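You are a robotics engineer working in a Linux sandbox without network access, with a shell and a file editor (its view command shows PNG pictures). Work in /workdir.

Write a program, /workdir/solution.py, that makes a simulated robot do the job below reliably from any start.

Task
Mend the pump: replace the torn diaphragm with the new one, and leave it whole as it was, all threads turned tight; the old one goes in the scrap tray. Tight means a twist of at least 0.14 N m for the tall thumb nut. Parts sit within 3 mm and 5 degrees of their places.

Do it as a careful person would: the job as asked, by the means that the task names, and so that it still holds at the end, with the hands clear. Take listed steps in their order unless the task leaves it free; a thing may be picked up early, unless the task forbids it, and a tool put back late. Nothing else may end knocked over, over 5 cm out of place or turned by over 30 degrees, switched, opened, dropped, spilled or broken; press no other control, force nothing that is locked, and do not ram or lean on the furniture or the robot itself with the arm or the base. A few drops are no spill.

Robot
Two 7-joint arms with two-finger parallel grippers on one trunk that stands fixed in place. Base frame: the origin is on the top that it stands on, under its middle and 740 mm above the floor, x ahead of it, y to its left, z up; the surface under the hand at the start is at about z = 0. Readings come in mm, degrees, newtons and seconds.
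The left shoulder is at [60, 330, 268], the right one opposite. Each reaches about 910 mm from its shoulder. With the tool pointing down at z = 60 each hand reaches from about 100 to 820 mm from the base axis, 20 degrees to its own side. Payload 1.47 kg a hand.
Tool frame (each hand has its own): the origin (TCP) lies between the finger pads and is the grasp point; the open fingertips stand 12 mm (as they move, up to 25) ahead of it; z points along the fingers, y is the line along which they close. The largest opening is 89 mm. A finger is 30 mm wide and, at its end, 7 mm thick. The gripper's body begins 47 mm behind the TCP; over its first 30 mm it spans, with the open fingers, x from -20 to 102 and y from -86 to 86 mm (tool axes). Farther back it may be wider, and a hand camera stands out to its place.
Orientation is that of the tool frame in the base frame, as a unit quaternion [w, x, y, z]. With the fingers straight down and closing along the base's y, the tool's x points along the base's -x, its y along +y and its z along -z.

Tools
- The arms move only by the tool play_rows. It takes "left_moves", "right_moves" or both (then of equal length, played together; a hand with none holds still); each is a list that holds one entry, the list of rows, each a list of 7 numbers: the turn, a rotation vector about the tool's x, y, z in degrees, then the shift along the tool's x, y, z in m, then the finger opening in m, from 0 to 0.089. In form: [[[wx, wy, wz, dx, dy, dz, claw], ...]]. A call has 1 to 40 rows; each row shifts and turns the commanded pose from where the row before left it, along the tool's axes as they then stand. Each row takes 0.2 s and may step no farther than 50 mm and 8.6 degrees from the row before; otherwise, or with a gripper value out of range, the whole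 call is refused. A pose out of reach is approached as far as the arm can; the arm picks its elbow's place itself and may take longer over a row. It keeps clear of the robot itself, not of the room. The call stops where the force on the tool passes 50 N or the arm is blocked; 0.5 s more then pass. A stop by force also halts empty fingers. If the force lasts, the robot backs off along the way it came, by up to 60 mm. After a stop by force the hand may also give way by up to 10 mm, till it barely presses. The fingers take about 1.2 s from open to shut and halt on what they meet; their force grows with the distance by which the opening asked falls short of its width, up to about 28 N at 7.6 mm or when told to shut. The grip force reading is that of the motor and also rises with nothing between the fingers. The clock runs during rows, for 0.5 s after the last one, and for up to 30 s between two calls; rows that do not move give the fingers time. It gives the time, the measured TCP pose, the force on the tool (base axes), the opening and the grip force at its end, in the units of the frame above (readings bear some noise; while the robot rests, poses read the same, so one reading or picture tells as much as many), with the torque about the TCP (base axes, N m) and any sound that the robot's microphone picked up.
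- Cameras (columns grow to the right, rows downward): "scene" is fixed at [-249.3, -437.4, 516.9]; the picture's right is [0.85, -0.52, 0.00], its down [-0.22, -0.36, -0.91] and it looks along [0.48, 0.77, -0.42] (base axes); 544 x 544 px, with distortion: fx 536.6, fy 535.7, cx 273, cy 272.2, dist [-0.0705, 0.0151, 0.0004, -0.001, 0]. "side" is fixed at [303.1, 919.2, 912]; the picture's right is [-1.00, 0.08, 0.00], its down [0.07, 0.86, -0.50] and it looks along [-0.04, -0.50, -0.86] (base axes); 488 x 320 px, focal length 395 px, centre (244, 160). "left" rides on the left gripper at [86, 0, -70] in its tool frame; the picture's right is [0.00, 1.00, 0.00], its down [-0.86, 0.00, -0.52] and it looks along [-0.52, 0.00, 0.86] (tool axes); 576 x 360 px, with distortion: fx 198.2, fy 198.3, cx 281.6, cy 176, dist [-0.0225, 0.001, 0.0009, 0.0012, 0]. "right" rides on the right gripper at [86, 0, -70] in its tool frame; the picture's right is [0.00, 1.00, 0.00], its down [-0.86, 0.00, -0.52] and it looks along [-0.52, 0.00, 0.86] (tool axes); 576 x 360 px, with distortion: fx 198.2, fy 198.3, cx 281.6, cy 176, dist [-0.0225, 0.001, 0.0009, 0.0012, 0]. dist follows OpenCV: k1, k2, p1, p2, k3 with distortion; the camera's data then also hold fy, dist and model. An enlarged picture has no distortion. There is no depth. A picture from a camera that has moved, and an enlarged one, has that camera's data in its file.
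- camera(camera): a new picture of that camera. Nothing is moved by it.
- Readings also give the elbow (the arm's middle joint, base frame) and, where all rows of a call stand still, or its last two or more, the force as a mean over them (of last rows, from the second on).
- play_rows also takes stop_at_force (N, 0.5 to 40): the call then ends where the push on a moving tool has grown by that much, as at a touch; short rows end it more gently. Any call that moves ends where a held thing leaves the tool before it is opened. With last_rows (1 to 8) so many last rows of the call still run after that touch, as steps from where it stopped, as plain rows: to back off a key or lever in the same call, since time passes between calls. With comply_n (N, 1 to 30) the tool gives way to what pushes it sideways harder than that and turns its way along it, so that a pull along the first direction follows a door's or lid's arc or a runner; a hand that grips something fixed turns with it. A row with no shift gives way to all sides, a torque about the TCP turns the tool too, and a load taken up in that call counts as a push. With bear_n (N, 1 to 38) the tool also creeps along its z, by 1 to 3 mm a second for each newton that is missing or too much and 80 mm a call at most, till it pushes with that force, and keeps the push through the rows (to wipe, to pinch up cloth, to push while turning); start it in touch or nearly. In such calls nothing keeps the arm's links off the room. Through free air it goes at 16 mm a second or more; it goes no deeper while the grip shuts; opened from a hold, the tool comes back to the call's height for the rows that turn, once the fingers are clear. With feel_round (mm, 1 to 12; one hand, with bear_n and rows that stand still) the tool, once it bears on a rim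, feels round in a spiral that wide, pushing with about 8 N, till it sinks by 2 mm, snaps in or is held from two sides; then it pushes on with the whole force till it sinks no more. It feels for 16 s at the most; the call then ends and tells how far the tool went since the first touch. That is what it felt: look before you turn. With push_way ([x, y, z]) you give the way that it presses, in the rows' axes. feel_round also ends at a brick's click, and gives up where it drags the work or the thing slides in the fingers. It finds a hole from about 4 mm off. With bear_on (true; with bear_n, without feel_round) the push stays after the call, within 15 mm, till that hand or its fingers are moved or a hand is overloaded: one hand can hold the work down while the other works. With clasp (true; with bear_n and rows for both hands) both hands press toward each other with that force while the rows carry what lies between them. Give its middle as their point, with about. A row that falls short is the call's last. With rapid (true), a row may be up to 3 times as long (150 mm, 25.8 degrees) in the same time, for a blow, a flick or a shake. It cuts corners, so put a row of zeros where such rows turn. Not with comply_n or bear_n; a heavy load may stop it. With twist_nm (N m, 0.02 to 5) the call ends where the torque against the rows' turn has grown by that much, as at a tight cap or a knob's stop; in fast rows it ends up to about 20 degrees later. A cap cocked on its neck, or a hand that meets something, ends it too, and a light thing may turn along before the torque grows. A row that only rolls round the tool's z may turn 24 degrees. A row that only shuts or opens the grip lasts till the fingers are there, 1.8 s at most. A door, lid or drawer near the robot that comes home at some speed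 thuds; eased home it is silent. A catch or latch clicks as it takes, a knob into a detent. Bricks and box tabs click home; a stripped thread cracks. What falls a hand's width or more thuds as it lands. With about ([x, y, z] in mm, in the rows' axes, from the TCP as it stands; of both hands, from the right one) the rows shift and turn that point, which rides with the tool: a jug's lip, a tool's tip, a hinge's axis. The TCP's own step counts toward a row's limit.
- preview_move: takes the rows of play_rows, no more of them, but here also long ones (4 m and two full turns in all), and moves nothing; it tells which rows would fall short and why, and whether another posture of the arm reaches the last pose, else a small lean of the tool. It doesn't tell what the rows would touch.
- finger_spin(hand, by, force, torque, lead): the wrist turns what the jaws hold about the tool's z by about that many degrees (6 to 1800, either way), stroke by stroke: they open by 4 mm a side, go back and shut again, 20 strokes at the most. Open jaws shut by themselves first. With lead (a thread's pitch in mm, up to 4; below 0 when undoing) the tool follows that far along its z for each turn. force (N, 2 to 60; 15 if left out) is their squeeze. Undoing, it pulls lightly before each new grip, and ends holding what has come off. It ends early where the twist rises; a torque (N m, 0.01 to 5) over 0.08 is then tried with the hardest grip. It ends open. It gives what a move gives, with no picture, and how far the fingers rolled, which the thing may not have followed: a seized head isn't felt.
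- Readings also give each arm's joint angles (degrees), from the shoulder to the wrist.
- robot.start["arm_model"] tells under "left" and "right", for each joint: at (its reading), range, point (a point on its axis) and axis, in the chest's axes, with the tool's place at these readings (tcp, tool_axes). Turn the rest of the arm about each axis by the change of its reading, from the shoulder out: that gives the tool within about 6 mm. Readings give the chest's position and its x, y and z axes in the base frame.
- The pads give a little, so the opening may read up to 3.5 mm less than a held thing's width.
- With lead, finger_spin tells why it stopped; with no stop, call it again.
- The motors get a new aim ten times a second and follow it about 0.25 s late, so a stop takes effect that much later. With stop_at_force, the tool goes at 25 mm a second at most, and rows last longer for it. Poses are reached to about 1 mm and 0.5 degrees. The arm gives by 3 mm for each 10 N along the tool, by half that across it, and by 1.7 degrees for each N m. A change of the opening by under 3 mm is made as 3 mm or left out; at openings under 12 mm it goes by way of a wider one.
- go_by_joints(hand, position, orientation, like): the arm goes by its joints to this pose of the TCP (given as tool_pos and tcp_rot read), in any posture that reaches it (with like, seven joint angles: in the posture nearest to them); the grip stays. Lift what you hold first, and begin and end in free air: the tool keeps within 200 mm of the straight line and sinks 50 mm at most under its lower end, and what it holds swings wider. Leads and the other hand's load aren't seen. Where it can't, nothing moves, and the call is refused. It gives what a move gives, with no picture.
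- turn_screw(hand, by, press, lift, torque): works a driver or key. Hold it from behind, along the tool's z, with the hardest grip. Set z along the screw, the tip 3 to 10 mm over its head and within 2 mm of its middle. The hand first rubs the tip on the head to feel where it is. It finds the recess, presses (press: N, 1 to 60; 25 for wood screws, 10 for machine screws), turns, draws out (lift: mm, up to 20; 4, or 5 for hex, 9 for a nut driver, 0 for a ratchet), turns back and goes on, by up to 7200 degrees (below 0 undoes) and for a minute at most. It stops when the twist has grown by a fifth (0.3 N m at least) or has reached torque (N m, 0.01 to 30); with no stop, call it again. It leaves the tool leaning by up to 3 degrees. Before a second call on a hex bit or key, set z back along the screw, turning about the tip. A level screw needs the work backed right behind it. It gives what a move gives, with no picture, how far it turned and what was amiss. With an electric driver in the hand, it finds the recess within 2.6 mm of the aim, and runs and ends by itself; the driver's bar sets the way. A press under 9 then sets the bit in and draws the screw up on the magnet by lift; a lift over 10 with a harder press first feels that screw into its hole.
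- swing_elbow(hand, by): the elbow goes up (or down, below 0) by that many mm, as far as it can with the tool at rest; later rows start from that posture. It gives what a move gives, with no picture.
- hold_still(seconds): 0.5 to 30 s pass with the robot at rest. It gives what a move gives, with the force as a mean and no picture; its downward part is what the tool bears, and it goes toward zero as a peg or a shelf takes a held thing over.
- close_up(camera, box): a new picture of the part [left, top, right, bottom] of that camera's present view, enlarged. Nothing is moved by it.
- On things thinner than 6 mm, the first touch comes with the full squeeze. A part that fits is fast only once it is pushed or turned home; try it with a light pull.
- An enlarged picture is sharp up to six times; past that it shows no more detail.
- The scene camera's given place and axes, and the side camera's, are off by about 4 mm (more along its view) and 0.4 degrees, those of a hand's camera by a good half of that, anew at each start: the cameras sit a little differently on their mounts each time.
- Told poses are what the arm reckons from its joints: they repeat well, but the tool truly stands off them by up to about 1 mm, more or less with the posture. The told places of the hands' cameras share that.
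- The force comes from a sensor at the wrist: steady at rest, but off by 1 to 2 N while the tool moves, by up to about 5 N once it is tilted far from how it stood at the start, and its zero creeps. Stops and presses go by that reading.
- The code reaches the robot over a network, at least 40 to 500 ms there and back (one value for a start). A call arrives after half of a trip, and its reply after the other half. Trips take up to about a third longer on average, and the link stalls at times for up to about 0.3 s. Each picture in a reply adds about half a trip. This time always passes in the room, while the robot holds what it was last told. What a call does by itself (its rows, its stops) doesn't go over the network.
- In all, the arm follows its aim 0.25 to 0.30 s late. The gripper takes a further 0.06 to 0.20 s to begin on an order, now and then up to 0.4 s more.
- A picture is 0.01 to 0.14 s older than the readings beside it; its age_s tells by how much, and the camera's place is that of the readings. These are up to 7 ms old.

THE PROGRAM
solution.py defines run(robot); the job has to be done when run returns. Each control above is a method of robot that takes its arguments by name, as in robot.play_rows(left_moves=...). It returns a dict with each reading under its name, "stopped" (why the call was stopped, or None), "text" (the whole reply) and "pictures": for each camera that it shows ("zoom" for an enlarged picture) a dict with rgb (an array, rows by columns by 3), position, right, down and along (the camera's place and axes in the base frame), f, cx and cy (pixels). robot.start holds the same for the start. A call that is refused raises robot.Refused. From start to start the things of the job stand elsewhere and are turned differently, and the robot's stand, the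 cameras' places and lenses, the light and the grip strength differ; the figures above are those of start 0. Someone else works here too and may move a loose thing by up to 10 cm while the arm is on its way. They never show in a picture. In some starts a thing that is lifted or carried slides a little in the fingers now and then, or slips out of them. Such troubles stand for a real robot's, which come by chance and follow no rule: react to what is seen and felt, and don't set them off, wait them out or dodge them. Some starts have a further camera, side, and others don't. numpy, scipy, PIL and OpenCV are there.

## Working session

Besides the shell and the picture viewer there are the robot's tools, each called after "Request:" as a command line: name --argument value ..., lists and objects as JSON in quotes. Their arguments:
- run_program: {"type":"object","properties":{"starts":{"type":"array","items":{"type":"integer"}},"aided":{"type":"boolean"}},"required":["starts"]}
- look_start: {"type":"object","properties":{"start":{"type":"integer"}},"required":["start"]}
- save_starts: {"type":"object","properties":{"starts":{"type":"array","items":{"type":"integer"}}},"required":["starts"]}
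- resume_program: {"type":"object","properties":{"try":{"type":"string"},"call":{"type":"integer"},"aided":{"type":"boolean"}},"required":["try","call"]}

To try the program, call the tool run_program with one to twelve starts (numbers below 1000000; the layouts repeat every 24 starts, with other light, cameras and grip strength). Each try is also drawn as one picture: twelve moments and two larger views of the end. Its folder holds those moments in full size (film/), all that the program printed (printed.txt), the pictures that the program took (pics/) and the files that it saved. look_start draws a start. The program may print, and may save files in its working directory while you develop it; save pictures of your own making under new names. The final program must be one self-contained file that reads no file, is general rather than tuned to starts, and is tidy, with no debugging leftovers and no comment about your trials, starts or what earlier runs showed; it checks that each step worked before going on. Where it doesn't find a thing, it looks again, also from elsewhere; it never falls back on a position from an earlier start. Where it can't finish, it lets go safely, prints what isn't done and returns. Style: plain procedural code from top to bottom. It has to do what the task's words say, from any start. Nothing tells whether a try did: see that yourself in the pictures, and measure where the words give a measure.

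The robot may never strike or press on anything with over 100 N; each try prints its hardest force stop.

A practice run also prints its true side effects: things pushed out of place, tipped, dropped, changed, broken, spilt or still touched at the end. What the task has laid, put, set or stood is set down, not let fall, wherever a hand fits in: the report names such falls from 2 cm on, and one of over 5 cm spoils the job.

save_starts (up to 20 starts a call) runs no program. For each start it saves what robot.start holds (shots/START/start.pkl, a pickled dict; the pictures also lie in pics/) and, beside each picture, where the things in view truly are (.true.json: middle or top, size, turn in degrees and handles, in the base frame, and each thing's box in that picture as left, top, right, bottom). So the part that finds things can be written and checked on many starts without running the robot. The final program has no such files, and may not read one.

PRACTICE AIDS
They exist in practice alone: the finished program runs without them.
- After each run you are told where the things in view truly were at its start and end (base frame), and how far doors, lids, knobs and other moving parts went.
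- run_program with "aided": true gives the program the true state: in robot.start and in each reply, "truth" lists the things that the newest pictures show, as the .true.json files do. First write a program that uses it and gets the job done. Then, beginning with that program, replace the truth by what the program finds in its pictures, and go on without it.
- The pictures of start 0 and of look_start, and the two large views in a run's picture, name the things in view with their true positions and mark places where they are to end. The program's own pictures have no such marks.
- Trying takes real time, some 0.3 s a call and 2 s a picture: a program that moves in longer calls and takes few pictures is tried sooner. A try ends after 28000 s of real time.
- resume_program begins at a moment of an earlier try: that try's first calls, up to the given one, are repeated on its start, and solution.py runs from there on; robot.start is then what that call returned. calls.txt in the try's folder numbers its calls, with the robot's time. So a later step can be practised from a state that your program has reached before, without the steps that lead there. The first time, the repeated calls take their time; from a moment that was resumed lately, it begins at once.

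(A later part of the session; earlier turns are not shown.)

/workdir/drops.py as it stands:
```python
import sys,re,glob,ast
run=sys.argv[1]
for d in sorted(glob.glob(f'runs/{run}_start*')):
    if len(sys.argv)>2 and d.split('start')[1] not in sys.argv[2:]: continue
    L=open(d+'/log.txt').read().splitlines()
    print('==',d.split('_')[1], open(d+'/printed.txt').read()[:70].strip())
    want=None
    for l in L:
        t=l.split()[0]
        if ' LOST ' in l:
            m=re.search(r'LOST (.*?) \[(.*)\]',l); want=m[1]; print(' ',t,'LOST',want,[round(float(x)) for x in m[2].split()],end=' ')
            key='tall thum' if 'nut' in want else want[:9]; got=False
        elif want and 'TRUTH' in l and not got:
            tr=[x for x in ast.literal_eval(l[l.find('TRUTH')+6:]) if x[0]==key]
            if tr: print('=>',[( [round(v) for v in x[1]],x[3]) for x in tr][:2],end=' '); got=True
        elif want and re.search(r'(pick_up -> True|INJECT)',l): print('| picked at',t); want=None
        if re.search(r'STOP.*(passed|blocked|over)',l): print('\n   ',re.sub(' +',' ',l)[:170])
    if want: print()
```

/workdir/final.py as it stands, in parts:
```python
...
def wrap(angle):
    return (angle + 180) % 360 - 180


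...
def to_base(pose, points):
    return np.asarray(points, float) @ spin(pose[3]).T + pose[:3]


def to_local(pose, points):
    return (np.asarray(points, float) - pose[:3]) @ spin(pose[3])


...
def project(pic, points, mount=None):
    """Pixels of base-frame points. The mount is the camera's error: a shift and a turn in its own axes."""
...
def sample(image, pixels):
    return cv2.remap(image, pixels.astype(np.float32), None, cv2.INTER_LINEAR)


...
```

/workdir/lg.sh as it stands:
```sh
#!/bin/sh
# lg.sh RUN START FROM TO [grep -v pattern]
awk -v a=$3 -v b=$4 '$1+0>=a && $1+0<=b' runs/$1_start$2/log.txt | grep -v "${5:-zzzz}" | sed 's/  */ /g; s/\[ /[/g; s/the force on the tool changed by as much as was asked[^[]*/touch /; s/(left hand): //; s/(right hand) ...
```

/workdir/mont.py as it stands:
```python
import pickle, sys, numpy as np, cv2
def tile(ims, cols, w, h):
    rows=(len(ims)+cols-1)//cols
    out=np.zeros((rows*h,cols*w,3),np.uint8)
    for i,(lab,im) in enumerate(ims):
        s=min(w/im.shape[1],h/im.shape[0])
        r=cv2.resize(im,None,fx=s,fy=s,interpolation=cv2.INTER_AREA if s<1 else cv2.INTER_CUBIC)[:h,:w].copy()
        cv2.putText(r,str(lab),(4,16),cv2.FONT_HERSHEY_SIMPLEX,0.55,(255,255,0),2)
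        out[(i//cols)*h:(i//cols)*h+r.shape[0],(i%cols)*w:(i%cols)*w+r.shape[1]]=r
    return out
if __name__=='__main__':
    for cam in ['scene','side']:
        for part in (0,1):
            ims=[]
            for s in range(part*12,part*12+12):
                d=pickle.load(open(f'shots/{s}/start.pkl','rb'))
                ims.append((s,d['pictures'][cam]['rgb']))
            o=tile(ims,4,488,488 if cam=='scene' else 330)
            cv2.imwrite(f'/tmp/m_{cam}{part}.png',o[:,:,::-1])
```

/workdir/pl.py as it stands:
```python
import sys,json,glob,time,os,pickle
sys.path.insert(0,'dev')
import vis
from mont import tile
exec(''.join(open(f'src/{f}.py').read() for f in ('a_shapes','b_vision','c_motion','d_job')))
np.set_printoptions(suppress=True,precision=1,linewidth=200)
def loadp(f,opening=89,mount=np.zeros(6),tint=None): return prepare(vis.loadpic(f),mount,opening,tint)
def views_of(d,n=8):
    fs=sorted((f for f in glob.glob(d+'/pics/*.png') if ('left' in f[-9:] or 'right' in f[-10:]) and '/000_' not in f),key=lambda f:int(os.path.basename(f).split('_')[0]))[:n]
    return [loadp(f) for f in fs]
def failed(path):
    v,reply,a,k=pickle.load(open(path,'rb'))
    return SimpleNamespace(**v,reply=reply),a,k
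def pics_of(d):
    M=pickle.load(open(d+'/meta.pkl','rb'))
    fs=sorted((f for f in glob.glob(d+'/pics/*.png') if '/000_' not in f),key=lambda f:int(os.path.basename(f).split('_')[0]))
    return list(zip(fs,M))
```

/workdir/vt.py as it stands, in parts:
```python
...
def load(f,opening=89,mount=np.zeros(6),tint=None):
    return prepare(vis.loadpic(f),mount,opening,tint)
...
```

Request:
run_program --starts '[2403,2405,2414,2416,2420,2418,2422,2423,2419,2421,2408,2402]' --aided true

```text
start 2403: the program ran to its end; ended at 1306 s after 589 calls; force stops 0; side effects: none; picture: runs/025_start2403/film.png
truly, at the start (base frame, mm): vacuum pump middle [196.0, 204.0, 78.0], turned -177.0 degrees; new diaphragm middle [-137.0, 106.0, 25.0], turned -118.0 degrees; valve plate middle [136.0, 201.0, 119.0], turned -177.0 degrees; pump head middle [129.0, 201.0, 139.0], turned -177.0 degrees; tall thumb nut middle [138.0, 162.0, 154.0], turned -177.0 degrees; tall thumb nut middle [171.0, 219.0, 154.0], turned -177.0 degrees; tall thumb nut middle [100.0, 216.0, 154.0], turned -177.0 degrees; scrap top [429.0, 645.0, 4.0], turned -122.0 degrees; pump leaflet middle [428.0, 41.0, 133.0], turned -139.0 degrees; scrap tray middle [429.0, 645.0, 13.0], turned -122.0 degrees
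truly, at the end (base frame, mm): vacuum pump middle [196.0, 204.0, 78.0], turned -177.0 degrees; new diaphragm middle [137.0, 201.0, 107.0], turned -39.0 degrees; valve plate middle [135.0, 201.0, 119.0], turned -177.0 degrees; pump head middle [128.0, 200.0, 139.0], turned -177.0 degrees; tall thumb nut middle [138.0, 162.0, 154.0], turned -13.0 degrees; tall thumb nut middle [171.0, 219.0, 154.0], turned 40.0 degrees; tall thumb nut middle [100.0, 216.0, 154.0], turned -9.0 degrees; torn diaphragm middle [434.0, 648.0, 11.0], turned -81.0 degrees; scrap top [430.0, 645.0, 4.0], turned -122.0 degrees; spares board middle [-137.0, 106.0, 9.0], turned -117.0 degrees; pump leaflet middle [432.0, 35.0, 133.0], turned -137.0 degrees
The pump is mended and the torn diaphragm lies in the scrap tray.

start 2405: the program ran to its end; ended at 1161 s after 582 calls; force stops 0; side effects: none; picture: runs/025_start2405/film.png
truly, at the start (base frame, mm): vacuum pump middle [147.0, -99.0, 78.0], turned 80.0 degrees; new diaphragm middle [198.0, 96.0, 25.0], turned 81.0 degrees; valve plate middle [157.0, -40.0, 119.0], turned 80.0 degrees; pump head middle [159.0, -33.0, 139.0], turned 80.0 degrees; tall thumb nut middle [119.0, -33.0, 154.0], turned 80.0 degrees; tall thumb nut middle [167.0, -78.0, 154.0], turned 80.0 degrees; tall thumb nut middle [180.0, -8.0, 154.0], turned 80.0 degrees; scrap top [231.0, -621.0, 4.0], turned 75.0 degrees; spares board middle [198.0, 96.0, 9.0], turned 81.0 degrees
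truly, at the end (base frame, mm): vacuum pump middle [147.0, -99.0, 78.0], turned 80.0 degrees; new diaphragm middle [158.0, -40.0, 107.0], turned 86.0 degrees; valve plate middle [158.0, -41.0, 119.0], turned 80.0 degrees; pump head middle [159.0, -34.0, 139.0], turned 79.0 degrees; tall thumb nut middle [119.0, -33.0, 154.0], turned -123.0 degrees; tall thumb nut middle [167.0, -78.0, 154.0], turned 142.0 degrees; tall thumb nut middle [180.0, -9.0, 154.0], turned -145.0 degrees; torn diaphragm middle [231.0, -623.0, 11.0], turned -56.0 degrees; scrap top [231.0, -621.0, 4.0], turned 75.0 degrees; spares board middle [198.0, 96.0, 9.0], turned 81.0 degrees
The pump is mended and the torn diaphragm lies in the scrap tray.

start 2414: the program ran to its end; ended at 956 s after 454 calls; force stops 0; side effects: none; picture: runs/025_start2414/film.png
truly, at the start (base frame, mm): vacuum pump middle [163.0, 91.0, 78.0], turned -78.0 degrees; new diaphragm middle [103.0, -108.0, 25.0], turned -84.0 degrees; valve plate middle [175.0, 32.0, 119.0], turned -78.0 degrees; pump head middle [176.0, 25.0, 139.0], turned -78.0 degrees; tall thumb nut middle [213.0, 40.0, 154.0], turned -78.0 degrees; tall thumb nut middle [151.0, 63.0, 154.0], turned -78.0 degrees; tall thumb nut middle [166.0, -6.0, 154.0], turned -78.0 degrees; scrap top [105.0, 642.0, 4.0], turned -82.0 degrees; pump leaflet middle [430.0, 365.0, 133.0], turned -102.0 degrees
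truly, at the end (base frame, mm): vacuum pump middle [163.0, 91.0, 78.0], turned -78.0 degrees; new diaphragm middle [174.0, 32.0, 107.0], turned -57.0 degrees; valve plate middle [174.0, 32.0, 119.0], turned -78.0 degrees; pump head middle [175.0, 24.0, 139.0], turned -78.0 degrees; tall thumb nut middle [213.0, 40.0, 154.0], turned -107.0 degrees; tall thumb nut middle [151.0, 63.0, 154.0], turned 128.0 degrees; tall thumb nut middle [166.0, -6.0, 154.0], turned 33.0 degrees; torn diaphragm middle [104.0, 645.0, 11.0], turned 68.0 degrees; scrap top [105.0, 643.0, 4.0], turned -82.0 degrees; spares board middle [102.0, -108.0, 9.0], turned -84.0 degrees
The pump is mended and the torn diaphragm lies in the scrap tray.

start 2416: the program ran to its end; ended at 1005 s after 527 calls; force stops 0; side effects: none; picture: runs/025_start2416/film.png
truly, at the start (base frame, mm): vacuum pump middle [175.0, -153.0, 78.0], turned 106.0 degrees; new diaphragm middle [158.0, 155.0, 25.0], turned 108.0 degrees; valve plate middle [159.0, -95.0, 119.0], turned 106.0 degrees; pump head middle [157.0, -88.0, 139.0], turned 106.0 degrees; tall thumb nut middle [121.0, -105.0, 154.0], turned 106.0 degrees; tall thumb nut middle [184.0, -125.0, 154.0], turned 106.0 degrees; tall thumb nut middle [165.0, -56.0, 154.0], turned 106.0 degrees; scrap top [199.0, -583.0, 4.0], turned 92.0 degrees; scrap tray middle [199.0, -583.0, 13.0], turned 92.0 degrees; spares board middle [158.0, 155.0, 9.0], turned 108.0 degrees
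truly, at the end (base frame, mm): vacuum pump middle [175.0, -153.0, 78.0], turned 106.0 degrees; new diaphragm middle [158.0, -94.0, 107.0], turned 89.0 degrees; valve plate middle [159.0, -95.0, 119.0], turned 106.0 degrees; pump head middle [157.0, -87.0, 139.0], turned 106.0 degrees; tall thumb nut middle [121.0, -105.0, 154.0], turned 17.0 degrees; tall thumb nut middle [184.0, -124.0, 154.0], turned 131.0 degrees; tall thumb nut middle [165.0, -56.0, 154.0], turned -19.0 degrees; torn diaphragm middle [197.0, -583.0, 11.0], turned -18.0 degrees; scrap top [199.0, -583.0, 4.0], turned 92.0 degrees; spares board middle [158.0, 155.0, 9.0], turned 108.0 degrees
The pump is mended and the torn diaphragm lies in the scrap tray.

start 2420: the program ran to its end; ended at 1247 s after 481 calls; force stops 0; side effects: none; picture: runs/025_start2420/film.png
truly, at the start (base frame, mm): vacuum pump middle [270.0, 272.0, 78.0], turned -171.0 degrees; new diaphragm middle [-244.0, 40.0, 25.0], turned -137.0 degrees; valve plate middle [211.0, 263.0, 119.0], turned -171.0 degrees; pump head middle [203.0, 261.0, 139.0], turned -171.0 degrees; tall thumb nut middle [217.0, 224.0, 154.0], turned -171.0 degrees; tall thumb nut middle [243.0, 285.0, 154.0], turned -171.0 degrees; tall thumb nut middle [173.0, 273.0, 154.0], turned -171.0 degrees; scrap top [315.0, 559.0, 4.0], turned -130.0 degrees; pump leaflet middle [337.0, -38.0, 133.0], turned -133.0 degrees; scrap tray middle [315.0, 559.0, 13.0], turned -130.0 degrees
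truly, at the end (base frame, mm): vacuum pump middle [268.0, 271.0, 78.0], turned -172.0 degrees; new diaphragm middle [209.0, 264.0, 107.0], turned -20.0 degrees; valve plate middle [209.0, 263.0, 119.0], turned -173.0 degrees; pump head middle [201.0, 262.0, 139.0], turned -172.0 degrees; tall thumb nut middle [214.0, 224.0, 154.0], turned 16.0 degrees; tall thumb nut middle [242.0, 284.0, 154.0], turned -4.0 degrees; tall thumb nut middle [172.0, 274.0, 154.0], turned -81.0 degrees; torn diaphragm middle [317.0, 559.0, 11.0], turned -110.0 degrees; scrap top [315.0, 559.0, 4.0], turned -130.0 degrees; pump leaflet middle [337.0, -38.0, 133.0], turned -133.0 degrees
The pump is mended and the torn diaphragm lies in the scrap tray.

start 2418: the program ran to its end; ended at 1176 s after 489 calls; force stops 0; side effects: none; picture: runs/025_start2418/film.png
truly, at the start (base frame, mm): vacuum pump middle [234.0, 285.0, 78.0], turned -135.0 degrees; new diaphragm middle [-181.0, 19.0, 25.0], turned -140.0 degrees; valve plate middle [192.0, 243.0, 119.0], turned -135.0 degrees; pump head middle [186.0, 238.0, 139.0], turned -135.0 degrees; tall thumb nut middle [219.0, 215.0, 154.0], turned -135.0 degrees; tall thumb nut middle [205.0, 279.0, 154.0], turned -135.0 degrees; tall thumb nut middle [155.0, 229.0, 154.0], turned -135.0 degrees; scrap top [279.0, 550.0, 4.0], turned -158.0 degrees; pump leaflet middle [378.0, 31.0, 133.0], turned -135.0 degrees; scrap tray middle [279.0, 550.0, 13.0], turned -158.0 degrees
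truly, at the end (base frame, mm): vacuum pump middle [234.0, 286.0, 78.0], turned -135.0 degrees; new diaphragm middle [192.0, 243.0, 107.0], turned -47.0 degrees; valve plate middle [191.0, 244.0, 119.0], turned -135.0 degrees; pump head middle [186.0, 238.0, 139.0], turned -135.0 degrees; tall thumb nut middle [219.0, 216.0, 154.0], turned 3.0 degrees; tall thumb nut middle [205.0, 280.0, 154.0], turned 56.0 degrees; tall thumb nut middle [155.0, 230.0, 154.0], turned 124.0 degrees; torn diaphragm middle [279.0, 553.0, 11.0], turned -60.0 degrees; scrap top [279.0, 550.0, 4.0], turned -158.0 degrees; pump leaflet middle [378.0, 31.0, 133.0], turned -135.0 degrees; scrap tray middle [279.0, 550.0, 13.0], turned -158.0 degrees
The pump is mended and the torn diaphragm lies in the scrap tray.

start 2422: the program ran to its end; ended at 1301 s after 498 calls; force stops 0; side effects: none; picture: runs/025_start2422/film.png
truly, at the start (base frame, mm): vacuum pump middle [199.0, 248.0, 78.0], turned -137.0 degrees; new diaphragm middle [-135.0, 115.0, 25.0], turned -139.0 degrees; valve plate middle [155.0, 207.0, 119.0], turned -137.0 degrees; pump head middle [149.0, 202.0, 139.0], turned -137.0 degrees; tall thumb nut middle [181.0, 179.0, 154.0], turned -137.0 degrees; tall thumb nut middle [169.0, 243.0, 154.0], turned -137.0 degrees; tall thumb nut middle [118.0, 195.0, 154.0], turned -137.0 degrees; scrap top [368.0, 618.0, 4.0], turned -114.0 degrees; pump leaflet middle [429.0, 81.0, 133.0], turned -128.0 degrees; scrap tray middle [368.0, 618.0, 13.0], turned -114.0 degrees
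truly, at the end (base frame, mm): vacuum pump middle [199.0, 248.0, 78.0], turned -137.0 degrees; new diaphragm middle [154.0, 207.0, 107.0], turned -59.0 degrees; valve plate middle [155.0, 206.0, 119.0], turned -137.0 degrees; pump head middle [149.0, 201.0, 139.0], turned -137.0 degrees; tall thumb nut middle [181.0, 178.0, 154.0], turned 72.0 degrees; tall thumb nut middle [169.0, 243.0, 154.0], turned 129.0 degrees; tall thumb nut middle [118.0, 195.0, 154.0], turned 116.0 degrees; torn diaphragm middle [367.0, 616.0, 11.0], turned -47.0 degrees; scrap top [369.0, 618.0, 4.0], turned -114.0 degrees; pump leaflet middle [429.0, 81.0, 133.0], turned -128.0 degrees; spares board middle [-135.0, 115.0, 9.0], turned -139.0 degrees
The pump is mended and the torn diaphragm lies in the scrap tray.

start 2423: the program ran to its end; ended at 1260 s after 479 calls; force stops 0; side effects: none; picture: runs/025_start2423/film.png
truly, at the start (base frame, mm): vacuum pump middle [272.0, 369.0, 78.0], turned 173.0 degrees; new diaphragm middle [-132.0, 115.0, 25.0], turned -120.0 degrees; valve plate middle [213.0, 376.0, 119.0], turned 173.0 degrees; pump head middle [205.0, 377.0, 139.0], turned 173.0 degrees; tall thumb nut middle [208.0, 338.0, 154.0], turned 173.0 degrees; tall thumb nut middle [250.0, 388.0, 154.0], turned 173.0 degrees; tall thumb nut middle [180.0, 397.0, 154.0], turned 173.0 degrees; scrap top [457.0, 613.0, 4.0], turned -154.0 degrees; pump leaflet middle [447.0, 103.0, 133.0], turned -147.0 degrees
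truly, at the end (base frame, mm): vacuum pump middle [272.0, 368.0, 78.0], turned 173.0 degrees; valve plate middle [212.0, 375.0, 119.0], turned 173.0 degrees; pump head middle [205.0, 377.0, 139.0], turned 173.0 degrees; tall thumb nut middle [208.0, 337.0, 154.0], turned 102.0 degrees; tall thumb nut middle [250.0, 388.0, 154.0], turned -5.0 degrees; tall thumb nut middle [180.0, 396.0, 154.0], turned 28.0 degrees; torn diaphragm middle [456.0, 615.0, 11.0], turned -161.0 degrees; scrap top [457.0, 614.0, 4.0], turned -154.0 degrees; pump leaflet middle [447.0, 103.0, 133.0], turned -147.0 degrees
The pump is mended and the torn diaphragm lies in the scrap tray.

start 2419: the program ran to its end; ended at 887 s after 464 calls; force stops 0; side effects: none; picture: runs/025_start2419/film.png
truly, at the start (base frame, mm): vacuum pump middle [126.0, 178.0, 78.0], turned -126.0 degrees; new diaphragm middle [-248.0, -5.0, 25.0], turned -149.0 degrees; valve plate middle [91.0, 130.0, 119.0], turned -126.0 degrees; pump head middle [86.0, 124.0, 139.0], turned -126.0 degrees; tall thumb nut middle [122.0, 107.0, 154.0], turned -126.0 degrees; tall thumb nut middle [98.0, 168.0, 154.0], turned -126.0 degrees; tall thumb nut middle [56.0, 111.0, 154.0], turned -126.0 degrees; scrap top [332.0, 511.0, 4.0], turned -155.0 degrees; pump leaflet middle [355.0, -10.0, 133.0], turned -139.0 degrees; scrap tray middle [332.0, 511.0, 13.0], turned -155.0 degrees
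truly, at the end (base frame, mm): vacuum pump middle [126.0, 178.0, 78.0], turned -126.0 degrees; new diaphragm middle [90.0, 131.0, 107.0], turned -98.0 degrees; valve plate middle [90.0, 131.0, 119.0], turned -126.0 degrees; pump head middle [86.0, 124.0, 139.0], turned -127.0 degrees; tall thumb nut middle [122.0, 107.0, 154.0], turned 12.0 degrees; tall thumb nut middle [98.0, 168.0, 154.0], turned 119.0 degrees; tall thumb nut middle [56.0, 111.0, 154.0], turned 60.0 degrees; torn diaphragm middle [334.0, 512.0, 11.0], turned -10.0 degrees; scrap top [332.0, 511.0, 4.0], turned -155.0 degrees; pump leaflet middle [355.0, -10.0, 133.0], turned -139.0 degrees
The pump is mended and the torn diaphragm lies in the scrap tray.

start 2421: the program ran to its end; ended at 899 s after 456 calls; force stops 0; side effects: none; picture: runs/025_start2421/film.png
truly, at the start (base frame, mm): vacuum pump middle [199.0, -86.0, 78.0], turned 159.0 degrees; new diaphragm middle [257.0, 187.0, 25.0], turned 113.0 degrees; valve plate middle [143.0, -64.0, 119.0], turned 159.0 degrees; pump head middle [136.0, -61.0, 139.0], turned 159.0 degrees; tall thumb nut middle [129.0, -100.0, 154.0], turned 159.0 degrees; tall thumb nut middle [182.0, -61.0, 154.0], turned 159.0 degrees; tall thumb nut middle [116.0, -35.0, 154.0], turned 159.0 degrees; scrap top [188.0, -613.0, 4.0], turned 113.0 degrees; spares board middle [257.0, 187.0, 9.0], turned 113.0 degrees; scrap tray middle [188.0, -613.0, 13.0], turned 113.0 degrees
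truly, at the end (base frame, mm): vacuum pump middle [199.0, -86.0, 78.0], turned 159.0 degrees; new diaphragm middle [144.0, -64.0, 107.0], turned 117.0 degrees; valve plate middle [144.0, -64.0, 119.0], turned 158.0 degrees; pump head middle [137.0, -61.0, 139.0], turned 159.0 degrees; tall thumb nut middle [129.0, -100.0, 154.0], turned 18.0 degrees; tall thumb nut middle [182.0, -61.0, 154.0], turned -13.0 degrees; tall thumb nut middle [116.0, -36.0, 154.0], turned 52.0 degrees; torn diaphragm middle [188.0, -613.0, 11.0], turned 21.0 degrees; scrap top [188.0, -613.0, 4.0], turned 113.0 degrees; spares board middle [257.0, 187.0, 9.0], turned 113.0 degrees
The pump is mended and the torn diaphragm lies in the scrap tray.

start 2408: the program ran to its end; ended at 730 s after 460 calls; force stops 0; side effects: none; picture: runs/025_start2408/film.png
truly, at the start (base frame, mm): vacuum pump middle [132.0, 121.0, 78.0], turned -128.0 degrees; new diaphragm middle [-179.0, 63.0, 25.0], turned -143.0 degrees; valve plate middle [95.0, 74.0, 119.0], turned -128.0 degrees; pump head middle [90.0, 68.0, 139.0], turned -128.0 degrees; tall thumb nut middle [125.0, 50.0, 154.0], turned -128.0 degrees; tall thumb nut middle [104.0, 112.0, 154.0], turned -128.0 degrees; tall thumb nut middle [60.0, 57.0, 154.0], turned -128.0 degrees; scrap top [301.0, 567.0, 4.0], turned -152.0 degrees; pump leaflet middle [472.0, 106.0, 133.0], turned -120.0 degrees; scrap tray middle [301.0, 567.0, 13.0], turned -152.0 degrees
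truly, at the end (base frame, mm): vacuum pump middle [132.0, 121.0, 78.0], turned -128.0 degrees; new diaphragm middle [95.0, 74.0, 107.0], turned -72.0 degrees; valve plate middle [95.0, 73.0, 119.0], turned -128.0 degrees; pump head middle [186.0, -184.0, 18.0], turned -121.0 degrees; tall thumb nut middle [166.0, -46.0, 13.0], turned 51.0 degrees; tall thumb nut middle [215.0, 26.0, 13.0], turned 58.0 degrees; tall thumb nut middle [96.0, -81.0, 13.0], turned 103.0 degrees; torn diaphragm middle [300.0, 569.0, 11.0], turned 1.0 degrees; scrap top [301.0, 567.0, 4.0], turned -152.0 degrees; spares board middle [-179.0, 63.0, 9.0], turned -143.0 degrees; pump leaflet middle [472.0, 106.0, 133.0], turned -120.0 degrees
Stopped: the pump head doesn't go into its place. Not done: fit the pump head, fit the first nut, fit the second nut, fit the third nut

start 2402: the program ran to its end; ended at 873 s after 458 calls; force stops 0; side effects: none; picture: runs/025_start2402/film.png
truly, at the start (base frame, mm): vacuum pump middle [233.0, 275.0, 78.0], turned 66.0 degrees; new diaphragm middle [283.0, 522.0, 25.0], turned 99.0 degrees; valve plate middle [257.0, 329.0, 119.0], turned 66.0 degrees; pump head middle [260.0, 336.0, 139.0], turned 66.0 degrees; tall thumb nut middle [222.0, 345.0, 154.0], turned 66.0 degrees; tall thumb nut middle [258.0, 290.0, 154.0], turned 66.0 degrees; tall thumb nut middle [287.0, 355.0, 154.0], turned 66.0 degrees; scrap top [302.0, -192.0, 4.0], turned 80.0 degrees; spares board middle [283.0, 522.0, 9.0], turned 99.0 degrees
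truly, at the end (base frame, mm): vacuum pump middle [232.0, 275.0, 78.0], turned 66.0 degrees; new diaphragm middle [257.0, 330.0, 107.0], turned 63.0 degrees; valve plate middle [257.0, 329.0, 119.0], turned 66.0 degrees; pump head middle [261.0, 336.0, 139.0], turned 66.0 degrees; tall thumb nut middle [221.0, 346.0, 154.0], turned 117.0 degrees; tall thumb nut middle [257.0, 291.0, 154.0], turned -174.0 degrees; tall thumb nut middle [287.0, 355.0, 154.0], turned -10.0 degrees; torn diaphragm middle [299.0, -190.0, 11.0], turned -6.0 degrees; scrap top [302.0, -192.0, 4.0], turned 80.0 degrees; spares board middle [283.0, 522.0, 9.0], turned 99.0 degrees
The pump is mended and the torn diaphragm lies in the scrap tray.
```

```bash
cd /workdir; python3 drops.py 025 | cut -c1-170 | grep -v "^==.*mended" | head -20; t=$(grep "> put_on pump head" runs/025_start2408/log.txt | head -1 | awk '{print $1}'); ./lg.sh 025 2408 $t $(python3 -c "print($t+45)") "refine\|locate " | cut -c1-230 | head -40
```

```text
  408.1 LOST valve plate [256, 330, 214] | picked at 424.1
== start2408 Stopped: the pump head doesn't go into its place. Not done: fit the pu
 537.4 insert -> None 
 537.4 put_on -> None cpu1.6
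 537.4 > put_on pump head
 537.4 > pick_up pump head
 542.0 approach <(48, 5)> 55 <(48,)> False -> [191.34 -176.83 46.5 -90.81 0. ] 
 542.0 pic call 293 at [190.9 -177.2 100.7] roll -15 elb -16 TRUTH [('valve pla', [95.0, 73.0, 119.0], -128.0, 0)]
 545.5 lower [191.62 -176.27 46.5 -90.99 0. ] 5 -> 46.50 
 548.3 pick_up -> True 
 548.3 > insert
 548.3 approach [[94.1 74.85 167.76 261.81 0. ]] 55.50 [0.] -> None 
 548.3 insert -> None 
 548.3 > park
 549.5 approach 30 -> [190.1 -177.15 46.5 -90.61 0. ] 
 553.0 STOP row 10 touch [190.2 -177.3 46.1] F [-0.5 -0.9 -3.2] T 0.0 w 25.6
 553.0 lower [190.1 -177.15 36.5 -90.61 0. ] -> 46.10 
 555.6 pic call 304 at [189.9 -177.2 101.4] roll -15 elb -13 TRUTH [('pump head', [186.0, -185.0, 18.0], -121.0, 0)]
 555.6 park -> None 
 555.6 > pick_up pump head
 557.4 approach <(48, 5)> 55 <(48,)> False -> [189.16 -177.59 46.5 -90.63 0. ] 
 557.4 pic call 307 at [188.8 -177.5 101.4] roll -15 elb -12
 560.8 lower [189.2 -177.8 46.5 -90.6 0. ] 5 -> 45.90 
 563.7 pick_up -> True 
 563.7 > insert
 563.7 approach [[94.1 74.85 167.76 261.81 0. ]] 55.50 [0.] -> None 
 563.7 insert -> None 
 563.7 > park
 564.9 approach 30 -> [190.1 -177.15 46.5 -90.61 0. ] 
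 568.3 STOP row 10 touch [189.4 -177.4 46.2] F [-0.2 -0.4 -3.4] T 0.01 w 25.6
 568.3 lower [190.1 -177.15 36.5 -90.61 0. ] -> 46.20 
 570.9 pic call 318 at [190.2 -177.3 102.2] roll -15 elb -12 TRUTH [('pump head', [185.0, -184.0, 18.0], -121.0, 0)]
 570.9 park -> None 
 570.9 > pick_up pump head
 572.7 approach <(48, 5)> 55 <(48,)> False -> [188.47 -176.96 46.5 -90.87 0. ] 
 572.7 pic call 321 at [188.8 -177.5 101.5] roll -15 elb -11
 576.2 lower [188.83 -176.72 46.5 -90.9 0. ] 5 -> 46.50 
 579.0 pick_up -> True 
 579.0 > insert
 579.0 approach [[94.1 74.85 167.76 261.81 0. ]] 55.50 [0.] -> None 
 579.0 insert -> None 
 579.0 > park
```

```bash
cd /workdir; grep -n "pump leaf" runs/025_start2403/log.txt | sed 's/  */ /g' | sed "s/TRUTH.*\(('pump leaf[^)]*)\).*/\1/" | cut -c1-160 | head
```

```text
2: 2.2 pic call 3 at [369.5 544.6 470. ] roll 135 elb -0 ('pump leaf', [428.0, 41.0, 133.0], -139.0, 0)
187: 710.6 pic call 306 at [161. -62.7 119.6] roll 75 elb -41 ('pump leaf', [428.0, 40.0, 133.0], -139.0, 0)
238: 801.6 pic call 372 at [121.6 -51.1 179.7] roll 61 elb 0 ('pump leaf', [429.0, 39.0, 133.0], -139.0, 0)
250: 816.6 pic call 384 at [121.4 -50.5 180.5] roll 61 elb -4 ('pump leaf', [430.0, 37.0, 133.0], -138.0, 0)
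262: 827.2 pic call 394 at [121.2 -50.1 179.5] roll 61 elb -9 ('pump leaf', [431.0, 37.0, 133.0], -138.0, 0)
276: 846.1 pic call 409 at [160.8 -62.8 102.4] roll 75 elb -1 ('pump leaf', [431.0, 36.0, 133.0], -138.0, 0)
287: 859.1 pic call 419 at [136.8 201.9 213.8] roll 62 elb 12 ('pump leaf', [432.0, 35.0, 133.0], -137.0, 0)
```

```bash
cd /workdir; cat > /tmp/l.py <<'E'
exec(open('pl.py').read())
import ast
for d in sorted(glob.glob('runs/02[2345]_start*')):
    M=pickle.load(open(d+'/meta.pkl','rb'))
    T=re.findall(r"\('pump leaf', (\[[^\]]*\]), ([-\d.]+)",open(d+'/log.txt').read())
    est=M[-1]['at'].get('leaflet')
    if T:
        t=np.array([*ast.literal_eval(T[0][0]),float(T[0][1])]); e=np.array([*ast.literal_eval(T[-1][0]),float(T[-1][1])])
        err=None if est is None else (to_local(t*[1,1,0,1],est[:3])[:2].round(),round(wrap(est[3]-t[3])))
        if est is None or np.abs(err[0]).max()>12 or abs(err[1])>4 or np.abs(e-t).max()>1: print(d[5:],int(d.split('start')[1])%24,t,'err',err,'moved',(e-t).round())
    else: print(d[5:],'unseen',est)
E
python3 /tmp/l.py | head -50
```

```text
022_start20 20 [ 337.  -38.  133. -133.] err (array([-3.,  4.]), 0) moved [ 17. -13.   0.   3.]
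022_start21 21 [-171. -318.  133.   71.] err None moved [-91.  -2.   0.  23.]
022_start23 23 [ 447.  103.  133. -147.] err (array([36.,  2.]), 0) moved [0. 0. 0. 0.]
022_start3 3 [ 428.   41.  133. -139.] err (array([ 5., -0.]), 180) moved [0. 0. 0. 0.]
022_start5 5 [-203. -303.  133.  110.] err None moved [0. 0. 0. 0.]
023_start1024 16 [-219. -220.  133.   95.] err None moved [-69. -28.   0.  11.]
023_start1027 19 [ 355.  -10.  133. -139.] err (array([ 5., -2.]), 0) moved [2. 1. 0. 0.]
023_start1029 21 [-171. -318.  133.   71.] err None moved [ -54. -169.    0.   18.]
023_start1034 2 [-181.   86.  133.   94.] err None moved [0. 0. 0. 0.]
024_start1024 16 [-219. -220.  133.   95.] err None moved [-66. -26.   0.   8.]
024_start1025 17 [ 501.  135.  133. -117.] err (array([ 1., -0.]), -180) moved [0. 0. 0. 0.]
024_start1029 21 [-171. -318.  133.   71.] err None moved [-113.   -5.    0.   20.]
024_start1034 2 [-181.   86.  133.   94.] err None moved [0. 0. 0. 0.]
025_start2402 2 [-181.   86.  133.   94.] err None moved [0. 0. 0. 0.]
025_start2403 3 [ 428.   41.  133. -139.] err None moved [ 4. -6.  0.  2.]
025_start2405 5 [-203. -303.  133.  110.] err None moved [0. 0. 0. 0.]
025_start2416 16 [-219. -220.  133.   95.] err None moved [-67. -26.   0.  11.]
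025_start2421 21 [-171. -318.  133.   71.] err None moved [-73. -15.   0.  15.]
025_start2423 23 [ 447.  103.  133. -147.] err (array([30.,  3.]), 0) moved [0. 0. 0. 0.]
```

```bash
cd /workdir; for d in 025_start2416 025_start2421 022_start21 024_start1029; do echo == $d; grep "pump leaf" runs/$d/log.txt | sed 's/  */ /g' | sed "s/TRUTH.*\(('pump leaf[^)]*)\).*/\1/" | cut -c1-130 | head -8; done; ls runs/025_start2421/film
```

```text
== 025_start2416
 42.6 pic call 33 at [ 139.3 -131.3 248.1] roll -8 elb 207 ('pump leaf', [-219.0, -220.0, 133.0], 95.0, 0)
 404.9 pic call 202 at [-153.7 -131. 109.1] roll 15 elb 65 ('pump leaf', [-286.0, -246.0, 133.0], 106.0, 0)
== 025_start2421
 38.9 pic call 30 at [ 137.3 -103.8 248.8] roll 9 elb 203 ('pump leaf', [-171.0, -318.0, 133.0], 71.0, 0)
 434.7 pic call 222 at [-181.9 -28.2 96.6] roll -75 elb 8 ('pump leaf', [-244.0, -333.0, 133.0], 86.0, 0)
== 022_start21
 49.7 pic call 29 at [ 133.7 -105.5 250.4] roll 8 elb 115 ('pump leaf', [-171.0, -318.0, 133.0], 71.0, 0)
 483.5 pic call 208 at [-133.7 -111.3 102.6] roll 75 elb 24 ('pump leaf', [-262.0, -320.0, 133.0], 94.0, 0)
== 024_start1029
 46.5 pic call 31 at [ 133.4 -102. 249.1] roll 8 elb 112 ('pump leaf', [-171.0, -318.0, 133.0], 71.0, 0)
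 232.8 pic call 123 at [ 128.5 -100. 203.4] roll 20 elb 6 ('pump leaf', [-188.0, -311.0, 133.0], 69.0, 0)
 733.6 pic call 369 at [-204.6 -15. 101.1] roll -45 elb -1 ('pump leaf', [-284.0, -323.0, 133.0], 91.0, 0)
00_0s.png
01_35s.png
02_63s.png
03_97s.png
04_152s.png
05_220s.png
06_281s.png
07_392s.png
08_538s.png
09_701s.png
10_785s.png
11_899s.png
```

View /workdir/runs/025_start2421/film.png

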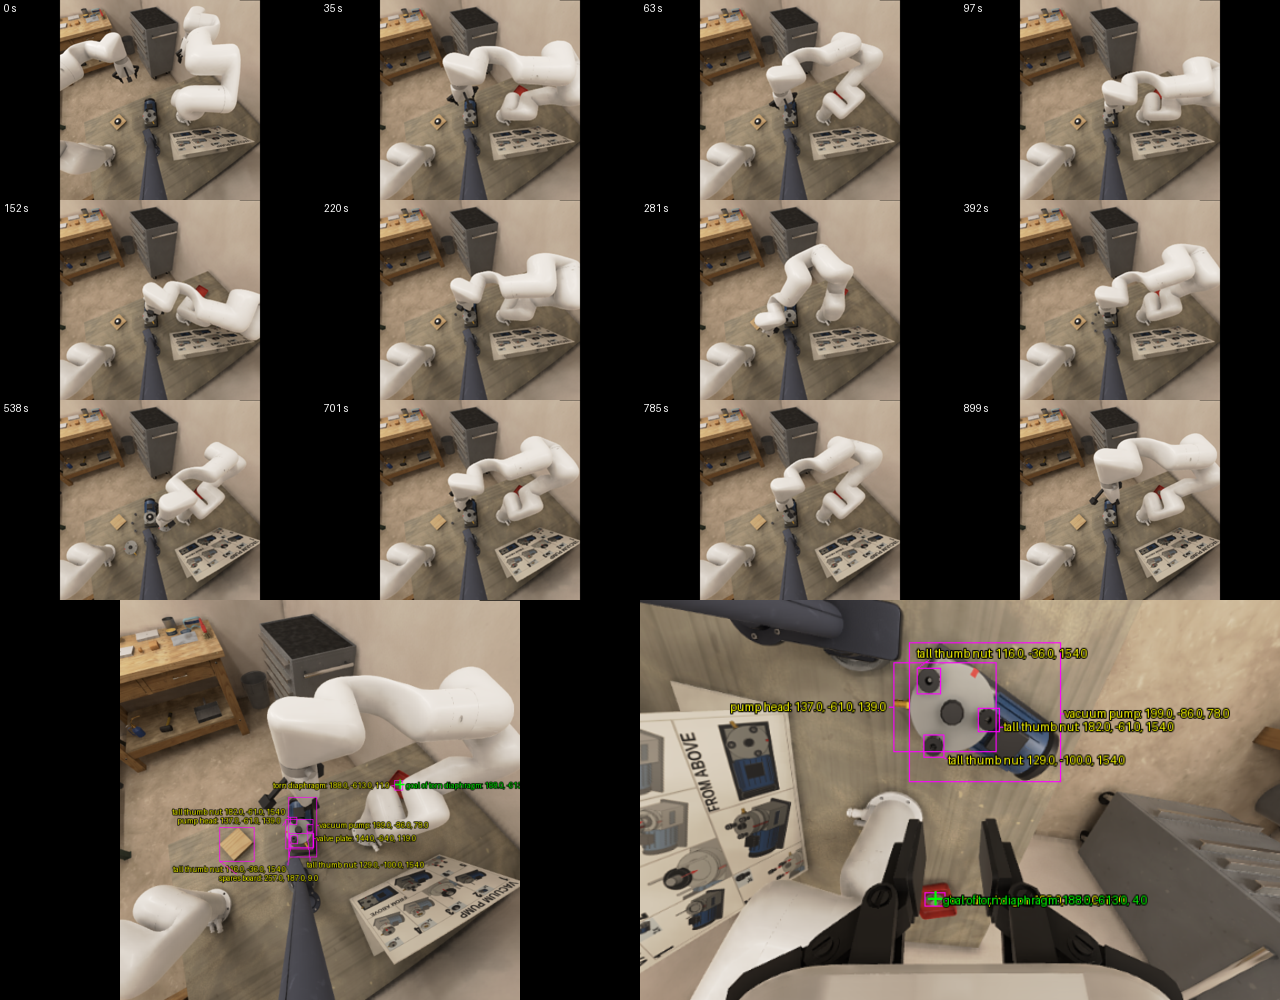

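```bash
cd /workdir; cat > /tmp/l.py <<'E'
exec(open('pl.py').read())
import ast
seen={}
for d in sorted(glob.glob('runs/0[12]*_start*')):
    if not os.path.exists(d+'/meta.pkl') or not os.path.exists(d+'/log.txt'): continue
    T=re.findall(r"\('pump leaf', (\[[^\]]*\]), ([-\d.]+)",open(d+'/log.txt').read())
    P=re.findall(r"\('vacuum pu', (\[[^\]]*\]), ([-\d.]+)",open(d+'/log.txt').read())
    if T and P: seen.setdefault(int(d.split('start')[1])%24,[]).append((d,np.array([*ast.literal_eval(T[0][0]),float(T[0][1])]),np.array([*ast.literal_eval(P[0][0]),float(P[0][1])])))
tb=json.load(open('tables.json')); print(str(tb)[:200])
for k in sorted(seen):
    d,t,p=seen[k][-1]
    tab=np.array(tb[str(k)] if isinstance(tb,dict) else tb[k],float)
    print(k,len(seen[k]),t[[0,1,3]],'in table',to_local(tab,t[:3])[:2].round(),round(wrap(t[3]-tab[3])),'pump',to_local(tab,p[:3])[:2].round(),round(wrap(p[3]-tab[3])))
pickle.dump(seen,open('/tmp/leaf.pkl','wb'))
E
python3 /tmp/l.py | head -30; ls runs/025_start2421/pics | head -24 | tr '\n' ' '
```

```text
{'0': [340.0, 180.0, 0.0, -135.0], '1': [320.0, 270.0, 0.0, -90.0], '2': [-10.0, 130.0, 0.0, 90.0], '3': [350.0, 180.0, 0.0, -135.0], '4': [360.0, 170.0, 0.0, -133.5], '5': [-60.0, -280.0, 0.0, 90.0],
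0 3 [ 504.  170. -138.] in table [-109.  123.] -3 pump [-119. -148.] -56
1 4 [ 456.  374. -105.] in table [-104.  136.] -15 pump [ 151. -142.] 38
2 3 [-181.   86.   94.] in table [-44. 171.] 4 pump [ 145. -243.] -24
3 5 [ 428.   41. -139.] in table [ 43. 153.] -4 pump [  92. -126.] -42
5 3 [-203. -303.  110.] in table [-23. 143.] 20 pump [ 181. -207.] -10
6 1 [ 447.   71. -143.] in table [ 12. 131.] -10 pump [ 125. -125.] 26
8 2 [ 472.  106. -120.] in table [-87. 127.] 14 pump [ 136. -130.] 6
9 2 [ 384.    7. -135.] in table [ -8. 139.] 0 pump [-61. -96.] -11
11 1 [ 456.   86. -126.] in table [ -5. 127.] 8 pump [ 55. -87.] -6
12 2 [ 391.   56. -138.] in table [ 66. 110.] -3 pump [ -97. -153.] 54
13 1 [ 466.   80. -120.] in table [ -7. 153.] 14 pump [ -66. -198.] 62
14 1 [ 430.  365. -102.] in table [-95. 110.] -12 pump [ 179. -157.] 12
15 1 [-228. -246.   72.] in table [-76. 168.] -18 pump [  29. -217.] -6
16 3 [-219. -220.   95.] in table [ 10. 159.] 5 pump [  77. -235.] 16
17 3 [ 501.  135. -117.] in table [-79. 134.] 16 pump [  -5. -146.] 20
18 4 [ 378.   31. -135.] in table [-11. 111.] -2 pump [ -96. -168.] -2
19 4 [ 355.  -10. -139.] in table [-18. 131.] -4 pump [  11. -164.] 9
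20 5 [ 337.  -38. -133.] in table [ 57. 138.] 2 pump [-115. -129.] -36
21 4 [-171. -318.   71.] in table [-98. 161.] -19 pump [ 134. -209.] 69
22 4 [ 429.   81. -128.] in table [ 17. 111.] 6 pump [  54. -170.] -4
23 4 [ 447.  103. -147.] in table [-14. 123.] -12 pump [ -78. -189.] -52
000_left.json 000_left.png 000_right.json 000_right.png 000_scene.json 000_scene.png 000_side.json 000_side.png 003_left.json 003_left.png 006_left.json 006_left.png 008_left.json 008_left.png 011_left.json 011_left.png 014_right.json 014_right.png 017_right.json 017_right.png 019_right.json 019_right.png 022_right.json 022_right.png 
```

```bash
cd /workdir; cat > t10.py <<'E'
exec(open('pl.py').read())
from PIL import Image
seen=pickle.load(open('/tmp/leaf.pkl','rb')); tb=json.load(open('tables.json'))
ims=[]
for k in (21,16,2,5):
    d,t,p=seen[k][-1]; t[2]=0
    V=views_of(d,12)
    best=[]
    for v in V:
        im=v['rgb'].copy(); pts=project(v,to_base(t,[[x,0.566*z-96,z] for x,z in ((-210,3),(210,3),(210,262),(-210,262))]))
        cv2.polylines(im,[pts.astype(np.int32)],True,(0,255,0),1)
        g=to_base(t,[[[x,0.566*z-96,z] for x in range(-200,201,20)] for z in range(10,260,20)])
        best.append(((sample(v['clear'],project(v,g))>0.99).mean(),im))
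    print(k,[round(b[0],2) for b in best])
    ims+=[b[1] for b in sorted(best,key=lambda b:-b[0])[:3]]
rows=[np.hstack([cv2.resize(i,(432,270)) for i in ims[r*3:r*3+3]]) for r in range(4)]
Image.fromarray(np.vstack(rows)).save('/tmp/a.png')
E
python3 t10.py
```

```text
21 [np.float64(0.0), np.float64(0.08), np.float64(0.36), np.float64(0.95), np.float64(0.0), np.float64(0.7), np.float64(0.67), np.float64(0.11), np.float64(0.0), np.float64(0.27), np.float64(0.51), np.float64(0.0)]
16 [np.float64(0.0), np.float64(0.16), np.float64(0.53), np.float64(0.82), np.float64(0.0), np.float64(0.51), np.float64(0.41), np.float64(0.0), np.float64(0.0), np.float64(0.46), np.float64(0.0), np.float64(0.4)]
2 [np.float64(0.0), np.float64(0.4), np.float64(0.74), np.float64(0.0), np.float64(0.0), np.float64(0.43), np.float64(0.78), np.float64(0.92), np.float64(0.01), np.float64(0.31), np.float64(0.0), np.float64(0.41)]
5 [np.float64(0.0), np.float64(0.09), np.float64(0.52), np.float64(0.82), np.float64(0.0), np.float64(0.53), np.float64(0.65), np.float64(0.08), np.float64(0.0), np.float64(0.38), np.float64(0.37), np.float64(0.0)]
```

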